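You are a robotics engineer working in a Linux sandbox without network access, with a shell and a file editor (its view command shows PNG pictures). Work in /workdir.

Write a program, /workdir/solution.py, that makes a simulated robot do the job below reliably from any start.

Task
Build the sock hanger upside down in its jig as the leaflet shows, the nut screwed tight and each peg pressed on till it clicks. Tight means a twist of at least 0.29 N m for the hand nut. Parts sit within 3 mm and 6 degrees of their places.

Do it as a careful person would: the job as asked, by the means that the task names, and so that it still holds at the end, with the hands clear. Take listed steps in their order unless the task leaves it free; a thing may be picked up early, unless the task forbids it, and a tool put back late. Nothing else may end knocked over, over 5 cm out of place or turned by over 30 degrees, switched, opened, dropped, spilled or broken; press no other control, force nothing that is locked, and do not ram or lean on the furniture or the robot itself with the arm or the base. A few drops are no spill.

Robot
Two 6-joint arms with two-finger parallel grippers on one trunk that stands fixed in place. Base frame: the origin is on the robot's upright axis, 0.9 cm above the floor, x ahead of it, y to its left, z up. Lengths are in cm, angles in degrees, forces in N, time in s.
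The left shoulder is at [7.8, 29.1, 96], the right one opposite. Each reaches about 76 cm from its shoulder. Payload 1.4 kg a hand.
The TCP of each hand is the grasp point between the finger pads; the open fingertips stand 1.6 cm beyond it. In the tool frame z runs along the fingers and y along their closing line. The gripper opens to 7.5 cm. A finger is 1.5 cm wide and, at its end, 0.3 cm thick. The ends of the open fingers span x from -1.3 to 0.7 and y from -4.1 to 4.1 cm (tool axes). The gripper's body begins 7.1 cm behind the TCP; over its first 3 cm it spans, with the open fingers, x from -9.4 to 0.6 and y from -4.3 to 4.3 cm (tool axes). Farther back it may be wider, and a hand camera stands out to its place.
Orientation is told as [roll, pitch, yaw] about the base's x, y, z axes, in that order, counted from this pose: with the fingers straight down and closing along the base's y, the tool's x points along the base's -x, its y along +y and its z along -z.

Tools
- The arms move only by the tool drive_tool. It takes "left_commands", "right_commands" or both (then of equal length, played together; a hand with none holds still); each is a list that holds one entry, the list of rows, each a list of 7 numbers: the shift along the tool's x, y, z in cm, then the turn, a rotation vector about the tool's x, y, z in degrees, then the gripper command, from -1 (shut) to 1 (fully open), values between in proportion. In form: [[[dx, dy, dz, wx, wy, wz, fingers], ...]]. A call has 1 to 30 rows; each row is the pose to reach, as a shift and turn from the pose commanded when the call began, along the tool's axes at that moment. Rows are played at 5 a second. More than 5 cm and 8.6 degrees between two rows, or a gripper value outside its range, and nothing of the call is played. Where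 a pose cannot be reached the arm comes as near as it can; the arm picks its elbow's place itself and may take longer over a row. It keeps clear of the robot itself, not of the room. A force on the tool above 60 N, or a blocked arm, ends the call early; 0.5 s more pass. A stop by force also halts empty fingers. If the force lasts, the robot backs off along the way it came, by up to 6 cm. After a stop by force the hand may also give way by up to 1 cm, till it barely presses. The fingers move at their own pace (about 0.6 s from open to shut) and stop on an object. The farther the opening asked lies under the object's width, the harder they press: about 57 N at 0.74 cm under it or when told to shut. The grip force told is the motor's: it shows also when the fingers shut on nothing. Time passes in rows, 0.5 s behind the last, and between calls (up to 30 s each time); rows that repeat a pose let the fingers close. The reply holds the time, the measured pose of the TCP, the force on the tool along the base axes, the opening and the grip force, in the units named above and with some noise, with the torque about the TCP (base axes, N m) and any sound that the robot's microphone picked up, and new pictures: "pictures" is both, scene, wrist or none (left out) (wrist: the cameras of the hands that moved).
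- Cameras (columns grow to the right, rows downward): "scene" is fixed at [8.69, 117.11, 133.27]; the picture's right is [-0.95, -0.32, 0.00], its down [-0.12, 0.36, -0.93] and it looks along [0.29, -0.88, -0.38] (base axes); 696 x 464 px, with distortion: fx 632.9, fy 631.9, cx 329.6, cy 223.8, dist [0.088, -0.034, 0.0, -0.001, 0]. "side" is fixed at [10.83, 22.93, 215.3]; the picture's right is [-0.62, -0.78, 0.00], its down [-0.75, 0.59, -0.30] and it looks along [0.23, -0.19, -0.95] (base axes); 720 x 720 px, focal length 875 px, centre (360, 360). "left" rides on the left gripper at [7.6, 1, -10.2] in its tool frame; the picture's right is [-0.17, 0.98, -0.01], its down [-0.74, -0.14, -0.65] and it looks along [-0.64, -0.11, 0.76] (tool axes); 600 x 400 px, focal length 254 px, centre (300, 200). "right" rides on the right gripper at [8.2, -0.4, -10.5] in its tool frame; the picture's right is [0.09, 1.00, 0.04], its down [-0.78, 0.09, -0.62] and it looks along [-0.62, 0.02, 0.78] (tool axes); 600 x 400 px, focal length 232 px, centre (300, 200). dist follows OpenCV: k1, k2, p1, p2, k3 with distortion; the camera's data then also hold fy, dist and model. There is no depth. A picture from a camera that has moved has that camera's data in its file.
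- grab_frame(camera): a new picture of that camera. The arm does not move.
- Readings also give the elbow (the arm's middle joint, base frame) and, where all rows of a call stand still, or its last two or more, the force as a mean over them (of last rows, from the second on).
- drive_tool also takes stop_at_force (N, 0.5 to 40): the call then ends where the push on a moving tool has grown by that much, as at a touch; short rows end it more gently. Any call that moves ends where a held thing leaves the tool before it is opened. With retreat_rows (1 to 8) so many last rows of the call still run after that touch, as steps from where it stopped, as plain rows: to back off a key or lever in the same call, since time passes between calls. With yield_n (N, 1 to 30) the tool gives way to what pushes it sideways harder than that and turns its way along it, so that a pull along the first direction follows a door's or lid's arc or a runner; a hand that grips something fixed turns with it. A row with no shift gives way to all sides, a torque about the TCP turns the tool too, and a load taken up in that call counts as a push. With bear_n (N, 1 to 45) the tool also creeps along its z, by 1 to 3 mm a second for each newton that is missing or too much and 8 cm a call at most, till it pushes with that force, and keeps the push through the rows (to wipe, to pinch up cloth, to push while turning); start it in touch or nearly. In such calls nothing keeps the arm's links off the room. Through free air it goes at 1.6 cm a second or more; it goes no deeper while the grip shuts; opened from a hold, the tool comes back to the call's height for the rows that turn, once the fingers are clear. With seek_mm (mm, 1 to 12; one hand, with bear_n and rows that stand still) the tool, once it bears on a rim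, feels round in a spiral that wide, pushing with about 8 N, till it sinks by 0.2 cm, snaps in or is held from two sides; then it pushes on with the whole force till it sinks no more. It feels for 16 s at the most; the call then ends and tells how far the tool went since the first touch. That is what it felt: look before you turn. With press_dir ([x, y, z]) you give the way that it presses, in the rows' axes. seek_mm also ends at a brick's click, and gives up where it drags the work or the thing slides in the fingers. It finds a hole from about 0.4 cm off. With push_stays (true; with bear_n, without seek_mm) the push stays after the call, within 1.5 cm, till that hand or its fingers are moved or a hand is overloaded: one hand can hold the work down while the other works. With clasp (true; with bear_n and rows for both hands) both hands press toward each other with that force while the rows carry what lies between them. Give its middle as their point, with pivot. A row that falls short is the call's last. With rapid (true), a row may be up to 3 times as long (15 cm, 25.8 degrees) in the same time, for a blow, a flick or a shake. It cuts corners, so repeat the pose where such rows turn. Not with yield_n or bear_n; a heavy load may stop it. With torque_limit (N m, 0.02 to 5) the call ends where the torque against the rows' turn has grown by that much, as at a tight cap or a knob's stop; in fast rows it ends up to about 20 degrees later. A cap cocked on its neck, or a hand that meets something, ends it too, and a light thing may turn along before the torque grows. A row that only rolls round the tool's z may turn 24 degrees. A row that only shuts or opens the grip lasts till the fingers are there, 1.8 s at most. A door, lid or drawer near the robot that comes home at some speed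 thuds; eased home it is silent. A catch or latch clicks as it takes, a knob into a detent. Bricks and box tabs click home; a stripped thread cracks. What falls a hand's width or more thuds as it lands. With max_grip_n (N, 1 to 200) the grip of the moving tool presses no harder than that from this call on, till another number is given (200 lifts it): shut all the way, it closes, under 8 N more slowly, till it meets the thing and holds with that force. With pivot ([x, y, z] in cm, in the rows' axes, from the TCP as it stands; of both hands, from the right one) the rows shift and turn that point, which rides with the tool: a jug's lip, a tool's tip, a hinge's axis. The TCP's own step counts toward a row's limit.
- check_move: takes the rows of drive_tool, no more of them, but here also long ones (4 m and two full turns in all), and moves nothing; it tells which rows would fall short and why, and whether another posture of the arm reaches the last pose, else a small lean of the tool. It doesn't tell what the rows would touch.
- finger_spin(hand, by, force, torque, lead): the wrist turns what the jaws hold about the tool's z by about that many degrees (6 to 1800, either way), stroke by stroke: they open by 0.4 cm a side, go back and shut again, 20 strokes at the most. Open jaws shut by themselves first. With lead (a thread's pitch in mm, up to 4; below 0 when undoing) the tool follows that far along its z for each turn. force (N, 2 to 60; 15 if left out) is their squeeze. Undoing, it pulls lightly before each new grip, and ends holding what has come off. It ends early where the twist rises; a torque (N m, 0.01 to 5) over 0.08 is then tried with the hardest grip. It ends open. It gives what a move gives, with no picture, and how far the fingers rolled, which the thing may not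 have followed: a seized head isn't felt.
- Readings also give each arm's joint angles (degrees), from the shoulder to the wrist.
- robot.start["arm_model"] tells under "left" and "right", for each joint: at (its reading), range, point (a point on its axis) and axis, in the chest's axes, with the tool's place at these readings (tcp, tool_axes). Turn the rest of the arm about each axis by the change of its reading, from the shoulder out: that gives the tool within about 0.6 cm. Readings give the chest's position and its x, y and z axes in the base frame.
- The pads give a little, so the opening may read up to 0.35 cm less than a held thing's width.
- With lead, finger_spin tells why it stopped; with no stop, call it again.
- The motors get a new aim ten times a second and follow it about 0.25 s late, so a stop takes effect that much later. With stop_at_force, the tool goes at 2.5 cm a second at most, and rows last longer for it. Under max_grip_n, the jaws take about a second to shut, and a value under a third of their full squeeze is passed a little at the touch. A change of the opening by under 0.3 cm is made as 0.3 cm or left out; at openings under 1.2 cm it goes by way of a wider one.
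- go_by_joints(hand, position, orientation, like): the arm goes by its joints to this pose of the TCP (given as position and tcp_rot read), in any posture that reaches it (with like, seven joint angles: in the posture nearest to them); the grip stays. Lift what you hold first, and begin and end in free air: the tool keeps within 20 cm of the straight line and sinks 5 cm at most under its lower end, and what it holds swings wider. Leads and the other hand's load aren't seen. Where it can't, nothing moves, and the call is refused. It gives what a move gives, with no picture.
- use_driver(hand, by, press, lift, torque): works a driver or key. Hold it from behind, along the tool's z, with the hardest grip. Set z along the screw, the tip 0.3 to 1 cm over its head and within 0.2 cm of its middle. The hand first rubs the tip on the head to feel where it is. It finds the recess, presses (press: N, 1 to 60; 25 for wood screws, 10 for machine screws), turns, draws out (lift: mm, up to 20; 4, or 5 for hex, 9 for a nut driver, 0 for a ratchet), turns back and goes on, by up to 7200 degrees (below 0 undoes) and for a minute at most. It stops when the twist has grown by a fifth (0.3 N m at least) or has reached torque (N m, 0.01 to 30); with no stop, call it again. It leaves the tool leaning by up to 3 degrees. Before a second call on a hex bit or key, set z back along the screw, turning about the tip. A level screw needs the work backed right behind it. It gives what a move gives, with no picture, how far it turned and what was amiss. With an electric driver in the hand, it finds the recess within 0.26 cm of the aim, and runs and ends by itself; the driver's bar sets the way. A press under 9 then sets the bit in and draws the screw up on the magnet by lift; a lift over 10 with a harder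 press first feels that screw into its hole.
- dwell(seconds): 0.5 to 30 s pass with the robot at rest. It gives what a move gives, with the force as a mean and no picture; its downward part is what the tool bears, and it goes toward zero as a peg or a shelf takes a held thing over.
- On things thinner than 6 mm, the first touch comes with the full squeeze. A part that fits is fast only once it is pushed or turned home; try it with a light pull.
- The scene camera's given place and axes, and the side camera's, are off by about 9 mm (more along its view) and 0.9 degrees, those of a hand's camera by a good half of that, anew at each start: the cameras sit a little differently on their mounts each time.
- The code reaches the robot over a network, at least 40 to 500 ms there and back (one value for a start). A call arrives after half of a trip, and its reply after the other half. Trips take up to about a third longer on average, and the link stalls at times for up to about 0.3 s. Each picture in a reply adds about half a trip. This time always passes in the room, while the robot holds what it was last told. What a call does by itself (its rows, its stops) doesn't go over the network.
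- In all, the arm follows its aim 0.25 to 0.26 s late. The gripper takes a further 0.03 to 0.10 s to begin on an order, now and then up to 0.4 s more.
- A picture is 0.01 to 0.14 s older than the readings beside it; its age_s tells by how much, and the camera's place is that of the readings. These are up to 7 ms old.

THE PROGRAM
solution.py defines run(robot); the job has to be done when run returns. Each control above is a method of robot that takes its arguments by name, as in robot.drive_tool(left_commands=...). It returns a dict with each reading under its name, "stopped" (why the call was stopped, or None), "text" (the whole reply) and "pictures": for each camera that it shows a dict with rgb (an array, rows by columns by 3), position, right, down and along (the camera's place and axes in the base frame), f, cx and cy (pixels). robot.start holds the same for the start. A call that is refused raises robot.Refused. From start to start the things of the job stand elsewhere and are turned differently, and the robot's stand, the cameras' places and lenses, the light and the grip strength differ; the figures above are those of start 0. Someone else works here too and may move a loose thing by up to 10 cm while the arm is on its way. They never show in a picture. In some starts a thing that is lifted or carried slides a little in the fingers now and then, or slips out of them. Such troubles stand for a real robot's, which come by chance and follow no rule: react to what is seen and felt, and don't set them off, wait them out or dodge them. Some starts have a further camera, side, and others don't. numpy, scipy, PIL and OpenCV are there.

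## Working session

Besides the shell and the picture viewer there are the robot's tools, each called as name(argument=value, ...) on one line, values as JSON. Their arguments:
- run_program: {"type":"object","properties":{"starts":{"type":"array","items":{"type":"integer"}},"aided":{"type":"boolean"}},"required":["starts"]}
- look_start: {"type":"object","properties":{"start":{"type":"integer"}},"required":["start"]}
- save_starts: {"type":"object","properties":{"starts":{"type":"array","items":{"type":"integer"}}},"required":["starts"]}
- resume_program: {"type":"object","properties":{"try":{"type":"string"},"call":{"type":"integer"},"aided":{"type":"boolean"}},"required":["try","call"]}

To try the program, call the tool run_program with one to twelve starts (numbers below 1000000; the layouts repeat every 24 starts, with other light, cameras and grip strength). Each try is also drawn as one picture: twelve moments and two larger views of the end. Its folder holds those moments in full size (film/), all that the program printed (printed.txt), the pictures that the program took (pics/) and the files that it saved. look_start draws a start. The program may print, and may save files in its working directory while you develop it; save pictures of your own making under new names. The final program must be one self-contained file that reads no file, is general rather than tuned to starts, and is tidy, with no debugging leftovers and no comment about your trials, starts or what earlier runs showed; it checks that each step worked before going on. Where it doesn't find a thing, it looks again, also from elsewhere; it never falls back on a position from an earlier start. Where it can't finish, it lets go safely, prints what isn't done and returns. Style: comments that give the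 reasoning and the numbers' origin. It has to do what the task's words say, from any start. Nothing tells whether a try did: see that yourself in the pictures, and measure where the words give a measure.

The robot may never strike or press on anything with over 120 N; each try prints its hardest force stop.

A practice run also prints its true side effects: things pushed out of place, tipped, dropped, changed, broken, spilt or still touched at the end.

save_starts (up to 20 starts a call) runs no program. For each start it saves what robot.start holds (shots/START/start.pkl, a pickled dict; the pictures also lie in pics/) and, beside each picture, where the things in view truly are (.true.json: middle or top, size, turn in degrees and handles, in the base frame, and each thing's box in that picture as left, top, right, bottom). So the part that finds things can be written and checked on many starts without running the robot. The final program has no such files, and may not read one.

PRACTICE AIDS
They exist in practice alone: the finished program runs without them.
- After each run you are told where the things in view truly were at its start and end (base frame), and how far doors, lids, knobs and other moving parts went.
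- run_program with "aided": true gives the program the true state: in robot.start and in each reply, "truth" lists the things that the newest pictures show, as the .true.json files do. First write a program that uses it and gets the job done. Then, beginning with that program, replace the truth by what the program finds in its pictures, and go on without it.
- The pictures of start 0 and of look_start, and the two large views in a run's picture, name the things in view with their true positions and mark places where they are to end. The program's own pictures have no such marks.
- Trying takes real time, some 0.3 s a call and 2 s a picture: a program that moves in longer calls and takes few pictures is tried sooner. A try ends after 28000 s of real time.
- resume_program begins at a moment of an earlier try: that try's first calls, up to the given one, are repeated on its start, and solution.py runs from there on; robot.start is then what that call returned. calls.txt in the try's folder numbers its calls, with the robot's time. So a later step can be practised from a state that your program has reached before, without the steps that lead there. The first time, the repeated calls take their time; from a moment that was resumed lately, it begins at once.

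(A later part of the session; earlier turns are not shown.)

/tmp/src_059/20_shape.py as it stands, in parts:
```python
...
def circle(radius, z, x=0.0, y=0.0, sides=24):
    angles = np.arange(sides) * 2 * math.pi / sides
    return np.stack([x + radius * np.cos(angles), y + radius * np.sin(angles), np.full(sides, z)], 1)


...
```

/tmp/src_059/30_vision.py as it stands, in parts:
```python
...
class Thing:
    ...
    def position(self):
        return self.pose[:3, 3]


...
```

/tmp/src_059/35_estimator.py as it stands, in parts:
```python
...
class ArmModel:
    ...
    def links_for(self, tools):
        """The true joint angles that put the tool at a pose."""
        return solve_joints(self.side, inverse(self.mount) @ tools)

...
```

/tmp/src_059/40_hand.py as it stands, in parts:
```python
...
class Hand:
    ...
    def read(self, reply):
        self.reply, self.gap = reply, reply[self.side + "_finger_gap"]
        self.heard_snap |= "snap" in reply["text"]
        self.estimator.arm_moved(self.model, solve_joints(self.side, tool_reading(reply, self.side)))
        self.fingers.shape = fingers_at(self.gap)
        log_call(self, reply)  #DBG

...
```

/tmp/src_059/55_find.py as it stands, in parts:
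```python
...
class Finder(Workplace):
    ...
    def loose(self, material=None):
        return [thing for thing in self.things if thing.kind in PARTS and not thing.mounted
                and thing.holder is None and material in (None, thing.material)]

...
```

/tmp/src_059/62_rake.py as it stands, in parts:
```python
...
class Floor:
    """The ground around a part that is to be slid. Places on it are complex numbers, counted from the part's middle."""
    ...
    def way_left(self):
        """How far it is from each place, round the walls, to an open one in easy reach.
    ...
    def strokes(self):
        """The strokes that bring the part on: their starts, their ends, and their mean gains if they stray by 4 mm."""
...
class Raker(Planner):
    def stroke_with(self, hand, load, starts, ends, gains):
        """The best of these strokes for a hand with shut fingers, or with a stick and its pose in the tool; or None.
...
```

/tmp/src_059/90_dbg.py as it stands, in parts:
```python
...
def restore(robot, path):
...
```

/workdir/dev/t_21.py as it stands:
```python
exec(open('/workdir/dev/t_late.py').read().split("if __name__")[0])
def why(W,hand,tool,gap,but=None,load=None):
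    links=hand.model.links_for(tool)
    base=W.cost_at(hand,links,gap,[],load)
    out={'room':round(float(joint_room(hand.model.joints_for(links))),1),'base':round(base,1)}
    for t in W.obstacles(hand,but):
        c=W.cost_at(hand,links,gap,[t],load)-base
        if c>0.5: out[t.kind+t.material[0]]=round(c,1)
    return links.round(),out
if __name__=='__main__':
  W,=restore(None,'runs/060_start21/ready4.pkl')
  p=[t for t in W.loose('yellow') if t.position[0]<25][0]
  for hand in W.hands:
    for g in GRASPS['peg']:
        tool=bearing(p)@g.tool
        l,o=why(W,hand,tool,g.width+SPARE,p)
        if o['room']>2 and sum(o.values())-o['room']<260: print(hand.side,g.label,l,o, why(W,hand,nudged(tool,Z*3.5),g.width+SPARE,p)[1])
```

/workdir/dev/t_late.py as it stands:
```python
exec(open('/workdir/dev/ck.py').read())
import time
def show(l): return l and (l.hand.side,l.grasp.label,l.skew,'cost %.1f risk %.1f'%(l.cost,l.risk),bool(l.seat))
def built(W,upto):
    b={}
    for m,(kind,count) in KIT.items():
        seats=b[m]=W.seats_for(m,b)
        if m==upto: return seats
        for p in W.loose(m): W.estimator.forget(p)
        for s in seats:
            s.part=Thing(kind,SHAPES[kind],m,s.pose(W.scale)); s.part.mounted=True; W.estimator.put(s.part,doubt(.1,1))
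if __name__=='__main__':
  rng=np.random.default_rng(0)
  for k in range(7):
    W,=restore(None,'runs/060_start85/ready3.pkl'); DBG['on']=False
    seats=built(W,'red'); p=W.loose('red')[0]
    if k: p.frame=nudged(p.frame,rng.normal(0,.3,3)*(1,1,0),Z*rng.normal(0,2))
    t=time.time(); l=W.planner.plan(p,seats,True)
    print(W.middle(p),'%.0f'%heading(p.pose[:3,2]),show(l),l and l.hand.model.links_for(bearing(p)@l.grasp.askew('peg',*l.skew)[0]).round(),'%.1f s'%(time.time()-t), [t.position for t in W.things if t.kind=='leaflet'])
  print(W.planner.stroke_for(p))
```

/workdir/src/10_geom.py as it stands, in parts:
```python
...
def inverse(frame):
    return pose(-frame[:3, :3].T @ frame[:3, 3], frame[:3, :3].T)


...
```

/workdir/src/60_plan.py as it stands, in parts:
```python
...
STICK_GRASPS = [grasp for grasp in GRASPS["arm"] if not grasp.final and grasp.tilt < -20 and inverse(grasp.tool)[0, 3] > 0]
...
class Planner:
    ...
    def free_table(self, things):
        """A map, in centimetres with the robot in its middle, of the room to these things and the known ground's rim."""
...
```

```bash
cd /workdir; sed -i "s/if o\['room'\]>2 and sum(o.values())-o\['room'\]<260/if o['room']>-4 and g.label[0] in (2.85,0.8,2.665)/" dev/t_21.py; python dev/t_21.py | cut -c1-230
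```

```text
left (2.85, -0.47, 0, -32) [-93.  61.  -9.  49.  37.  73.] {'room': 23.5, 'base': 1973.9, 'shelfd': 741.3} {'room': 23.7, 'base': 2718.7, 'shelfd': 828.1}
left (2.85, -0.47, 0, -24) [-91.  56.  -5.  46.  30.  76.] {'room': 25.3, 'base': 1952.2, 'shelfd': 754.1} {'room': 25.1, 'base': 2701.4, 'shelfd': 855.9}
left (2.85, -0.47, 0, -12) [-87.  52.  -2.  43.  18.  81.] {'room': 27.1, 'base': 2037.6, 'shelfd': 791.5} {'room': 26.7, 'base': 2737.4, 'shelfd': 907.6}
left (2.85, -0.47, 0, 0) [-83.  48.   0.  42.   6.  86.] {'room': 28.2, 'base': 2342.9, 'shelfd': 774.5} {'room': 27.4, 'base': 2685.1, 'shelfd': 931.9}
left (2.85, -0.47, 0, 12) [-78.  47.   1.  43.  -6.  91.] {'room': 23.5, 'base': 2720.2, 'shelfd': 872.2} {'room': 23.5, 'base': 2326.1, 'shelfd': 736.0}
left (2.85, -0.47, 0, 24) [-73.  47.  -1.  46. -18.  96.] {'room': 18.2, 'base': 2566.1, 'jigw': 101.2, 'shelfd': 886.7} {'room': 18.2, 'base': 1911.8, 'shelfd': 546.1}
left (2.85, -0.47, 0, 34) [-69.  50.  -4.  50. -27. 101.] {'room': 13.2, 'base': 2095.8, 'jigw': 185.5, 'shelfd': 723.5} {'room': 13.1, 'base': 1455.4, 'shelfd': 383.8}
left (2.85, -0.47, 0, 44) [-65.  53.  -9.  56. -36. 107.] {'room': 7.2, 'base': 1680.1, 'jigw': 176.1, 'shelfd': 496.0} {'room': 7.1, 'base': 971.3, 'jigw': 131.3, 'shelfd': 227.3}
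left (2.85, -0.47, 0, -38) [-94.  64. -12.  52.  43.  69.] {'room': 21.8, 'base': 2164.9, 'shelfd': 734.3} {'room': 22.3, 'base': 2511.4, 'shelfd': 831.2}
left (2.85, -0.47, 0, 48) [-64.  56. -11.  59. -40. 110.] {'room': 4.5, 'base': 1604.8, 'jigw': 179.7, 'shelfd': 398.4} {'room': 4.4, 'base': 787.6, 'jigw': 140.4, 'shelfd': 205.6}
left (2.85, -0.47, 180, -32) [-61.  58. -11.  52. -24. -70.] {'room': 22.3, 'base': 491.1, 'jigw': 274.1, 'shelfd': 199.1} {'room': 21.9, 'base': 885.8, 'jigw': 203.3, 'shelfd': 130.5}
left (2.85, -0.47, 180, -24) [-63.  54.  -7.  48. -17. -73.] {'room': 24.2, 'base': 519.9, 'jigw': 234.4, 'shelfd': 261.3} {'room': 23.6, 'base': 830.8, 'jigw': 110.6, 'shelfd': 0.5}
left (2.85, -0.47, 180, -12) [-67.  50.  -3.  44.  -5. -78.] {'room': 26.5, 'base': 652.3, 'jigw': 120.3, 'shelfd': 397.2} {'room': 25.6, 'base': 726.6, 'shelfd': 105.5}
left (2.85, -0.47, 180, 0) [-72.  47.  -0.  42.   6. -83.] {'room': 27.9, 'base': 1216.9, 'shelfd': 576.3} {'room': 27.0, 'base': 1099.8, 'shelfd': 284.6}
left (2.85, -0.47, 180, 12) [-77.  47.   1.  42.  18. -88.] {'room': 28.3, 'base': 1690.0, 'shelfd': 599.6} {'room': 27.4, 'base': 1668.8, 'shelfd': 477.6}
left (2.85, -0.47, 180, 24) [-82.  48.  -0.  44.  30. -93.] {'room': 27.9, 'base': 2012.1, 'shelfd': 736.4} {'room': 27.1, 'base': 2095.3, 'shelfd': 602.2}
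left (2.85, -0.47, 180, 34) [-86.  51.  -3.  47.  40. -99.] {'room': 22.7, 'base': 2054.0, 'shelfd': 767.7} {'room': 22.8, 'base': 2406.6, 'shelfd': 721.2}
left (2.85, -0.47, 180, 44) [ -89.   55.   -7.   54.   49. -106.] {'room': 15.6, 'base': 2291.9, 'shelfd': 810.8} {'room': 15.8, 'base': 2690.2, 'shelfd': 818.8}
left (2.85, -0.47, 180, -38) [-59.  62. -15.  55. -30. -67.] {'room': 20.5, 'base': 427.8, 'jigw': 272.3, 'hubw': 2.1, 'armt': 7.0, 'shelfd': 167.9} {'room': 20.3, 'base': 913.1, 'jigw': 252.6, 'shelfd': 180.6}
left (2.85, -0.47, 180, 48) [ -90.   58.   -9.   57.   53. -109.] {'room': 12.3, 'base': 2297.7, 'shelfd': 769.4} {'room': 12.4, 'base': 2523.6, 'shelfd': 772.3}
left (0.8, -0.55, 0, -32) [-90.  59.  -6.  46.  38.  76.] {'room': 24.9, 'base': 1571.0, 'shelfd': 680.8} {'room': 25.1, 'base': 2338.5, 'shelfd': 805.1}
left (0.8, -0.55, 0, -24) [-88.  55.  -3.  43.  30.  79.] {'room': 26.4, 'base': 1710.8, 'shelfd': 684.6} {'room': 26.2, 'base': 2563.2, 'shelfd': 823.8}
left (0.8, -0.55, 0, -12) [-84.  51.  -0.  41.  18.  84.] {'room': 27.8, 'base': 1876.5, 'shelfd': 798.9} {'room': 27.3, 'base': 2724.4, 'shelfd': 867.0}
left (0.8, -0.55, 0, 0) [-80.  48.   1.  41.   6.  89.] {'room': 25.6, 'base': 2285.1, 'shelfd': 751.4} {'room': 25.5, 'base': 2415.5, 'shelfd': 905.5}
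left (0.8, -0.55, 0, 12) [-75.  47.   0.  43.  -6.  94.] {'room': 20.7, 'base': 2682.9, 'shelfd': 879.8} {'room': 20.7, 'base': 1723.6, 'shelfd': 626.3}
left (0.8, -0.55, 0, 24) [-70.  48.  -3.  47. -17.  99.] {'room': 15.4, 'base': 2339.2, 'jigw': 2.5, 'shelfd': 671.8} {'room': 15.3, 'base': 1288.1, 'shelfd': 419.1}
left (0.8, -0.55, 0, 34) [-66.  51.  -6.  52. -27. 104.] {'room': 10.2, 'base': 1780.4, 'jigw': 104.2, 'shelfd': 454.3} {'room': 10.1, 'base': 782.5, 'shelfd': 276.3}
left (0.8, -0.55, 0, 44) [-62.  55. -12.  59. -36. 110.] {'room': 4.1, 'base': 1094.3, 'jigw': 137.4, 'shelfd': 212.6} {'room': 4.0, 'base': 574.8, 'jigw': 0.9, 'shelfd': 2.6}
left (0.8, -0.55, 0, -38) [-91.  63.  -9.  48.  43.  73.] {'room': 23.5, 'base': 1806.5, 'shelfd': 683.3} {'room': 23.9, 'base': 2171.7, 'shelfd': 813.7}
left (0.8, -0.55, 0, 48) [-61.  57. -15.  63. -39. 113.] {'room': 1.3, 'base': 815.4, 'jigw': 124.3, 'shelfd': 113.2} {'room': 1.2, 'base': 18.2, 'jigw': 1.0, 'shelfd': 0.9}
left (0.8, -0.55, 180, -32) [-58.  60. -15.  55. -24. -67.] {'room': 20.5, 'base': 0.7, 'jigw': 273.2, 'shelfd': 184.2} {'room': 20.2, 'base': 2.2, 'jigw': 273.2}
left (0.8, -0.55, 180, -24) [-61.  55. -10.  50. -17. -71.] {'room': 22.8, 'base': 0.5, 'jigw': 289.4, 'shelfd': 246.6} {'room': 22.2, 'base': 1.2, 'jigw': 3.1}
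left (0.8, -0.55, 180, -12) [-64.  51.  -5.  46.  -5. -75.] {'room': 25.5, 'base': 0.5, 'jigw': 220.6, 'shelfd': 382.4} {'room': 24.7, 'base': 0.5, 'shelfd': 3.9}
left (0.8, -0.55, 180, 0) [-69.  48.  -1.  42.   6. -80.] {'room': 27.4, 'base': 9.0, 'jigw': 0.6, 'shelfd': 561.5} {'room': 26.4, 'base': 7.6, 'shelfd': 269.8}
left (0.8, -0.55, 180, 12) [-74.  46.   1.  41.  18. -85.] {'room': 28.3, 'base': 867.0, 'shelfd': 601.5} {'room': 27.4, 'base': 850.5, 'shelfd': 462.7}
left (0.8, -0.55, 180, 24) [-79.  47.   1.  42.  30. -90.] {'room': 28.3, 'base': 1407.5, 'shelfd': 509.4} {'room': 27.5, 'base': 1389.1, 'shelfd': 600.2}
left (0.8, -0.55, 180, 34) [-83.  50.  -1.  45.  40. -95.] {'room': 26.3, 'base': 1738.3, 'shelfd': 647.9} {'room': 26.4, 'base': 1786.4, 'shelfd': 584.7}
left (0.8, -0.55, 180, 44) [ -86.   54.   -4.   49.   50. -102.] {'room': 19.8, 'base': 1904.7, 'shelfd': 673.0} {'room': 19.9, 'base': 2120.2, 'shelfd': 674.9}
left (0.8, -0.55, 180, -38) [-57.  63. -19.  59. -29. -64.] {'room': 18.4, 'base': 0.8, 'jigw': 279.6, 'hubw': 2.0, 'armt': 3.6, 'shelfd': 151.0} {'room': 18.2, 'base': 2.6, 'jigw': 281.6}
left (0.8, -0.55, 180, 48) [ -88.   56.   -6.   52.   53. -105.] {'room': 16.6, 'base': 1850.8, 'shelfd': 659.5} {'room': 16.8, 'base': 2226.2, 'shelfd': 749.5}
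left (2.665, -0.32, 90, -20) [-77.  82. -62.  90.   7.  -0.] {'room': -2.8, 'base': 2398.8, 'shelfd': 651.8} {'room': -3.6, 'base': 2514.9, 'shelfd': 789.8}
left (2.665, -0.32, 90, 0) [-77.  56. -15.  50.   6.   2.] {'room': 20.2, 'base': 2565.3, 'shelfd': 661.3} {'room': 19.2, 'base': 2453.6, 'shelfd': 772.1}
left (2.665, -0.32, 90, 20) [-77.  39.  16.  15.   5.   4.] {'room': 35.8, 'base': 2921.4, 'shelfd': 753.7} {'room': 35.0, 'base': 2533.7, 'shelfd': 814.8}
left (2.665, -0.32, 90, 34) [-77.  33.  33. -11.   4.   6.] {'room': 44.5, 'base': 2888.3, 'shelfd': 806.2} {'room': 43.8, 'base': 2643.2, 'shelfd': 863.1}
left (2.665, -0.32, 90, 44) [-76.  33.  43. -30.   3.   6.] {'room': 41.7, 'base': 2866.8, 'shelfd': 830.4} {'room': 42.3, 'base': 2645.2, 'shelfd': 862.6}
left (2.665, -0.32, 75, -20) [-80.  82. -62.  89.  11.  11.] {'room': -2.8, 'base': 2358.0, 'shelfd': 649.6} {'room': -3.3, 'base': 2678.2, 'shelfd': 832.3}
left (2.665, -0.32, 75, 0) [-78.  55. -15.  49.   6.  15.] {'room': 20.5, 'base': 2578.5, 'shelfd': 668.5} {'room': 19.6, 'base': 2696.6, 'shelfd': 841.1}
left (2.665, -0.32, 75, 20) [-76.  39.  15.  16.   0.  19.] {'room': 35.5, 'base': 2910.0, 'shelfd': 870.3} {'room': 34.6, 'base': 2440.9, 'shelfd': 834.6}
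left (2.665, -0.32, 75, 34) [-74.  33.  31.  -7.  -6.  20.] {'room': 43.7, 'base': 2890.8, 'shelfd': 848.7} {'room': 43.1, 'base': 2422.5, 'shelfd': 823.7}
left (2.665, -0.32, 75, 44) [-72.  32.  41. -26. -10.  20.] {'room': 43.7, 'base': 2858.2, 'shelfd': 820.9} {'room': 44.4, 'base': 2473.6, 'shelfd': 823.5}
left (2.665, -0.32, 105, -20) [-74.  81. -62.  89.   2. -12.] {'room': -2.8, 'base': 2451.3, 'shelfd': 634.7} {'room': -3.2, 'base': 2276.3, 'shelfd': 718.4}
left (2.665, -0.32, 105, 0) [-76.  55. -15.  49.   6. -12.] {'room': 20.4, 'base': 2495.9, 'shelfd': 661.1} {'room': 19.4, 'base': 2393.0, 'shelfd': 731.1}
left (2.665, -0.32, 105, 20) [-78.  39.  15.  15.  11. -11.] {'room': 35.7, 'base': 2731.3, 'shelfd': 733.1} {'room': 34.8, 'base': 2639.6, 'shelfd': 842.2}
left (2.665, -0.32, 105, 34) [-79.  34.  32. -10.  14.  -9.] {'room': 44.1, 'base': 2857.8, 'shelfd': 776.0} {'room': 43.5, 'base': 2668.1, 'shelfd': 915.3}
left (2.665, -0.32, 105, 44) [-80.  33.  42. -30.  16.  -7.] {'room': 42.6, 'base': 2871.6, 'shelfd': 811.5} {'room': 43.1, 'base': 2720.1, 'shelfd': 897.1}
right (2.85, -0.47, 0, -32) [  92.   32.   72.  -21.  -38. -101.] {'room': 12.3, 'base': 1598.0, 'shelfd': 741.3} {'room': 11.7, 'base': 2186.4, 'shelfd': 828.1}
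right (2.85, -0.47, 0, -24) [  88.   24.   72.  -15.  -30. -106.] {'room': 12.0, 'base': 1457.3, 'shelfd': 754.1} {'room': 12.5, 'base': 2247.7, 'shelfd': 855.9}
right (2.85, -0.47, 0, -12) [  79.   16.   70.   -4.  -17. -113.] {'room': 6.1, 'base': 1633.5, 'shelfd': 791.5} {'room': 6.0, 'base': 2643.2, 'shelfd': 907.6}
right (2.85, -0.47, 0, 0) [  70.   13.   65.    8.   -6. -121.] {'room': -2.1, 'base': 1938.6, 'shelfd': 774.5} {'room': -2.1, 'base': 2734.5, 'shelfd': 931.9}
right (2.85, -0.47, 0, -38) [ 96.  38.  71. -24. -44. -97.] {'room': 13.4, 'base': 1615.3, 'shelfd': 734.3} {'room': 11.9, 'base': 2020.4, 'shelfd': 831.2}
right (2.85, -0.47, 180, -32) [43. 41. 27. 44. 13. 29.] {'room': 41.6, 'base': 4.4, 'jigw': 274.1, 'shelfd': 188.5} {'room': 35.8, 'base': 444.5, 'jigw': 203.3, 'shelfd': 130.5}
right (2.85, -0.47, 180, -24) [45. 35. 33. 37.  9. 32.] {'room': 45.0, 'base': 3.5, 'jigw': 234.4, 'shelfd': 246.6} {'room': 42.8, 'base': 13.4, 'jigw': 110.6}
right (2.85, -0.47, 180, -12) [48. 26. 43. 25.  3. 37.] {'room': 41.1, 'base': 3.2, 'jigw': 120.3, 'shelfd': 375.2} {'room': 42.8, 'base': 4.5, 'shelfd': 2.9}
right (2.85, -0.47, 180, 0) [53. 18. 53. 14. -5. 42.] {'room': 31.6, 'base': 634.7, 'shelfd': 551.4} {'room': 33.8, 'base': 528.3, 'shelfd': 259.7}
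right (2.85, -0.47, 180, 12) [ 60.  13.  61.   4. -14.  47.] {'room': 23.1, 'base': 1054.4, 'shelfd': 601.4} {'room': 25.6, 'base': 1044.3, 'shelfd': 451.7}
right (2.85, -0.47, 180, 24) [ 68.  11.  68.  -7. -25.  53.] {'room': 16.1, 'base': 1530.2, 'shelfd': 736.4} {'room': 18.5, 'base': 1520.1, 'shelfd': 599.2}
right (2.85, -0.47, 180, 34) [ 76.  13.  73. -16. -36.  58.] {'room': 11.7, 'base': 1442.9, 'shelfd': 767.7} {'room': 13.7, 'base': 1859.5, 'shelfd': 721.2}
right (2.85, -0.47, 180, 44) [ 83.  19.  75. -24. -48.  63.] {'room': 9.2, 'base': 1604.7, 'shelfd': 810.8} {'room': 10.4, 'base': 2139.5, 'shelfd': 818.8}
right (2.85, -0.47, 180, -38) [41. 46. 21. 50. 15. 27.] {'room': 36.3, 'base': 4.9, 'jigw': 272.3, 'armt': 7.0, 'shelfd': 159.1} {'room': 30.4, 'base': 476.3, 'jigw': 252.6, 'shelfd': 180.6}
right (2.85, -0.47, 180, 48) [ 86.  22.  76. -27. -52.  66.] {'room': 8.8, 'base': 1790.6, 'shelfd': 769.4} {'room': 9.5, 'base': 2219.2, 'shelfd': 772.3}
right (0.8, -0.55, 0, -32) [  86.   32.   73.  -26.  -37. -110.] {'room': 9.8, 'base': 1214.1, 'shelfd': 680.8} {'room': 9.7, 'base': 1891.7, 'shelfd': 805.1}
right (0.8, -0.55, 0, -24) [  81.   24.   72.  -18.  -29. -113.] {'room': 6.3, 'base': 1230.7, 'shelfd': 684.6} {'room': 6.1, 'base': 2021.3, 'shelfd': 823.8}
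right (0.8, -0.55, 0, -12) [  73.   16.   69.   -4.  -16. -119.] {'room': -0.0, 'base': 1515.0, 'shelfd': 798.9} {'room': -0.1, 'base': 2531.2, 'shelfd': 867.0}
right (0.8, -0.55, 0, -38) [  89.   38.   72.  -32.  -43. -107.] {'room': 12.2, 'base': 1248.5, 'shelfd': 683.3} {'room': 10.7, 'base': 1635.5, 'shelfd': 813.7}
right (0.8, -0.55, 180, -32) [41. 43. 21. 48. 12. 27.] {'room': 38.9, 'base': 0.2, 'jigw': 273.2, 'shelfd': 169.7} {'room': 32.7, 'base': 0.0, 'jigw': 273.2}
right (0.8, -0.55, 180, -24) [43. 37. 29. 40.  9. 30.] {'room': 42.6, 'base': 0.2, 'jigw': 289.4, 'shelfd': 231.9} {'room': 40.1, 'base': 0.0, 'jigw': 3.1}
right (0.8, -0.55, 180, -12) [46. 28. 39. 28.  3. 35.] {'room': 45.4, 'base': 0.1, 'jigw': 220.6, 'shelfd': 360.4} {'room': 46.9, 'base': 0.0, 'shelfd': 1.7}
right (0.8, -0.55, 180, 0) [50. 20. 49. 16. -4. 39.] {'room': 35.3, 'base': 0.5, 'jigw': 0.6, 'shelfd': 536.6} {'room': 37.5, 'base': 0.0, 'shelfd': 244.9}
right (0.8, -0.55, 180, 12) [ 56.  14.  58.   4. -13.  43.] {'room': 26.2, 'base': 6.5, 'shelfd': 593.0} {'room': 28.6, 'base': 6.0, 'shelfd': 436.7}
right (0.8, -0.55, 180, 24) [ 63.  12.  66.  -8. -24.  48.] {'room': 18.3, 'base': 736.7, 'shelfd': 526.6} {'room': 20.6, 'base': 730.2, 'shelfd': 596.0}
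right (0.8, -0.55, 180, 34) [ 70.  13.  72. -19. -34.  51.] {'room': 12.9, 'base': 1075.7, 'shelfd': 647.9} {'room': 14.9, 'base': 1068.5, 'shelfd': 600.5}
right (0.8, -0.55, 180, 44) [ 77.  19.  75. -31. -45.  55.] {'room': 9.2, 'base': 1214.8, 'shelfd': 673.0} {'room': 10.3, 'base': 1344.5, 'shelfd': 674.9}
right (0.8, -0.55, 180, -38) [40. 48. 16. 54. 14. 25.] {'room': 32.6, 'base': 0.3, 'jigw': 279.6, 'armt': 3.6, 'shelfd': 108.9} {'room': 27.0, 'base': 0.0, 'jigw': 281.6}
right (0.8, -0.55, 180, 48) [ 80.  23.  76. -36. -50.  56.] {'room': 8.3, 'base': 1307.7, 'shelfd': 659.5} {'room': 8.9, 'base': 1429.3, 'shelfd': 749.5}
right (2.665, -0.32, 90, -20) [ 36.  14.  77. -15.  15. 116.] {'room': 0.9, 'base': 2162.5, 'shelfd': 655.2} {'room': 0.9, 'base': 1986.5, 'shelfd': 723.2}
right (2.665, -0.32, 105, -20) [34. 16. 69. -4. 17. 98.] {'room': 15.3, 'base': 1848.2, 'shelfd': 592.3} {'room': 17.0, 'base': 1692.8, 'shelfd': 665.1}
right (2.665, -0.32, 105, 0) [ 50.  11.  64.   9.  -4. 114.] {'room': 2.5, 'base': 2173.6, 'shelfd': 661.1} {'room': 2.6, 'base': 2047.7, 'shelfd': 731.1}
right (2.665, -0.32, -90, -20) [ 72.  35.  33.  36. -15. -26.] {'room': 44.8, 'base': 2263.5, 'shelfd': 716.5} {'room': 43.1, 'base': 2468.7, 'shelfd': 888.9}
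right (2.665, -0.32, -90, 0) [ 66.  20.  51.  15.  -6. -35.] {'room': 33.2, 'base': 2210.6, 'shelfd': 717.8} {'room': 35.3, 'base': 2503.5, 'shelfd': 919.1}
right (2.665, -0.32, -90, 20) [ 57.   9.  67.  -5.   9. -44.] {'room': 17.4, 'base': 2833.4, 'shelfd': 924.5} {'room': 20.1, 'base': 2177.5, 'shelfd': 877.7}
right (2.665, -0.32, -90, 34) [ 47.   8.  76. -20.  23. -51.] {'room': 8.8, 'base': 2632.1, 'jigw': 0.8, 'shelfd': 844.6} {'room': 11.4, 'base': 2041.9, 'shelfd': 848.9}
right (2.665, -0.32, -90, 44) [ 38.  13.  80. -31.  35. -56.] {'room': 4.6, 'base': 2457.2, 'jigw': 4.4, 'shelfd': 819.3} {'room': 6.6, 'base': 2030.0, 'jigw': 4.4, 'shelfd': 833.5}
right (2.665, -0.32, -105, -20) [ 68.  36.  30.  39. -12. -16.] {'room': 43.2, 'base': 2265.0, 'shelfd': 666.2} {'room': 40.4, 'base': 2056.7, 'shelfd': 754.9}
right (2.665, -0.32, -105, 0) [ 64.  20.  50.  16.  -5. -22.] {'room': 34.5, 'base': 2236.5, 'shelfd': 701.2} {'room': 36.5, 'base': 2129.4, 'shelfd': 770.0}
right (2.665, -0.32, -105, 20) [ 58.   9.  69.  -9.   5. -28.] {'room': 15.7, 'base': 2369.0, 'shelfd': 783.8} {'room': 18.5, 'base': 2258.0, 'shelfd': 784.7}
right (2.665, -0.32, -105, 34) [ 51.   8.  80. -32.  15. -33.] {'room': 4.1, 'base': 2416.3, 'shelfd': 809.0} {'room': 6.7, 'base': 2277.1, 'shelfd': 795.8}
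right (2.665, -0.32, -105, 44) [ 44.  18.  87. -55.  25. -36.] {'room': -2.6, 'base': 2440.7, 'shelfd': 818.3} {'room': -0.9, 'base': 2274.8, 'shelfd': 805.8}
right (2.665, -0.32, -75, -20) [ 76.  34.  37.  32. -19. -37.] {'room': 47.0, 'base': 2238.9, 'shelfd': 819.8} {'room': 46.5, 'base': 2674.4, 'shelfd': 925.8}
right (2.665, -0.32, -75, 0) [ 68.  19.  53.  14.  -6. -48.] {'room': 31.5, 'base': 2207.1, 'shelfd': 712.3} {'room': 33.5, 'base': 2599.7, 'shelfd': 936.9}
right (2.665, -0.32, -75, 20) [ 56.  10.  65.   1.  13. -60.] {'room': 19.7, 'base': 2893.9, 'shelfd': 923.5} {'room': 22.4, 'base': 2333.1, 'shelfd': 937.5}
right (2.665, -0.32, -75, 34) [ 44.  10.  70.  -6.  28. -69.] {'room': 14.8, 'base': 2635.7, 'jigw': 3.5, 'shelfd': 849.9} {'room': 17.4, 'base': 2014.5, 'shelfd': 842.6}
right (2.665, -0.32, -75, 44) [ 36.  13.  71.  -9.  40. -78.] {'room': 13.7, 'base': 2429.2, 'jigw': 143.4, 'shelfd': 784.8} {'room': 15.8, 'base': 1885.1, 'jigw': 143.3, 'shelfd': 786.4}
```

```bash
cd /workdir; grep -n "PICK" runs/060_start21/dbg.txt | cut -c1-150; cat > dev/t_21b.py <<'E'
exec(open('/workdir/dev/t_21.py').read().split("if __name__=='__main__':\n  W,=")[0])
W,=restore(None,'runs/060_start21/ready4.pkl')
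p=[t for t in W.loose('yellow') if t.position[0]<25][0]
P=W.planner
floor=Floor(W,p,P.free_table(()))
st=floor.strokes()
print(len(st[0]))
for a,b,g in sorted(zip(*st),key=lambda s:-s[2])[:14]: print(a[:2],(b-a)[:2],round(g,1))
print([g.label for g in STICK_GRASPS])
arm=W.loose('teal')[0]
for hand in W.hands:
  for g in STICK_GRASPS:
    t=time.time(); s=P.stroke_with(hand,(arm,inverse(g.tool)),*st)
    print(hand.side,g.label,s and (round(s.cost,1),s.shift[:2],hand.model.links_for(s.start).round()),'%.1f'%(time.time()-t))
left=floor.way_left()
im=cv2.applyColorMap(np.uint8(np.clip(left*6,0,255)),cv2.COLORMAP_JET); im[floor.room<0]=0; im[floor.rim==0]//=2
n=im.shape[0]; cv2.circle(im,(n//2,n//2),2,(255,255,255),-1)
cv2.imwrite('pics/m.png',cv2.resize(im[::-1],None,fx=4,fy=4,interpolation=cv2.INTER_NEAREST))
E
python dev/t_21b.py
```

```text
454:PICK nut dark right (0, 0.3, 0, 12) (15, 0) [ 45.85 -20.43  74.59] cost 7.8 relay
498:PICK arm teal left (3.6, 0.22, 0, -24) (0, 0) [33.75 13.63 73.81] cost 1.6 relay
645:PICK peg yellow right (2.85, -0.47, 180, 34) (0, 0) [ 31.31 -26.83  75.46] cost 9.6 relay
708:PICK arm teal left (-4.2, 0.22, 180, -24) (0, 0) [36.89  8.1  73.88] cost 1.5 relay
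760:PICK peg blue right (3.7, -0.42, 180, 12) (10, 0) [ 40.8  -30.22  75.65] cost 12.5 relay
259
[ 15.37 -12.76] [4.3  7.45] 7.0
[ 14.42 -14.41] [5.25 9.09] 6.8
[ 15.86 -13.04] [4.3  7.45] 6.6
[ 14.91 -14.69] [5.25 9.09] 6.4
[ 14.81 -12.14] [4.14 3.47] 5.4
[ 15.09 -12.47] [4.14 3.47] 5.3
[ 13.36 -13.36] [5.59 4.69] 5.3
[ 14.72 -11.82] [5.07 1.85] 5.1
[ 13.63 -13.69] [5.59 4.69] 5.1
[ 14.81 -12.14] [6.59 5.53] 5.0
[ 15.44 -12.73] [4.14 3.47] 5.0
[ 15.44 -12.73] [6.59 5.53] 4.9
[ 12.93 -12.47] [6.86 2.5 ] 4.9
[ 13.36 -13.36] [8.04 6.75] 4.8
[(-4.2, 0.22, 180, -32), (-4.2, 0.22, 180, -24), (3.6, 0.22, 0, -32), (3.6, 0.22, 0, -24)]
left (-4.2, 0.22, 180, -32) None 2.4
left (-4.2, 0.22, 180, -24) None 2.5
left (3.6, 0.22, 0, -32) None 2.3
left (3.6, 0.22, 0, -24) None 2.3
right (-4.2, 0.22, 180, -32) None 2.5
right (-4.2, 0.22, 180, -24) None 2.5
right (3.6, 0.22, 0, -32) None 2.6
right (3.6, 0.22, 0, -24) None 2.6
```

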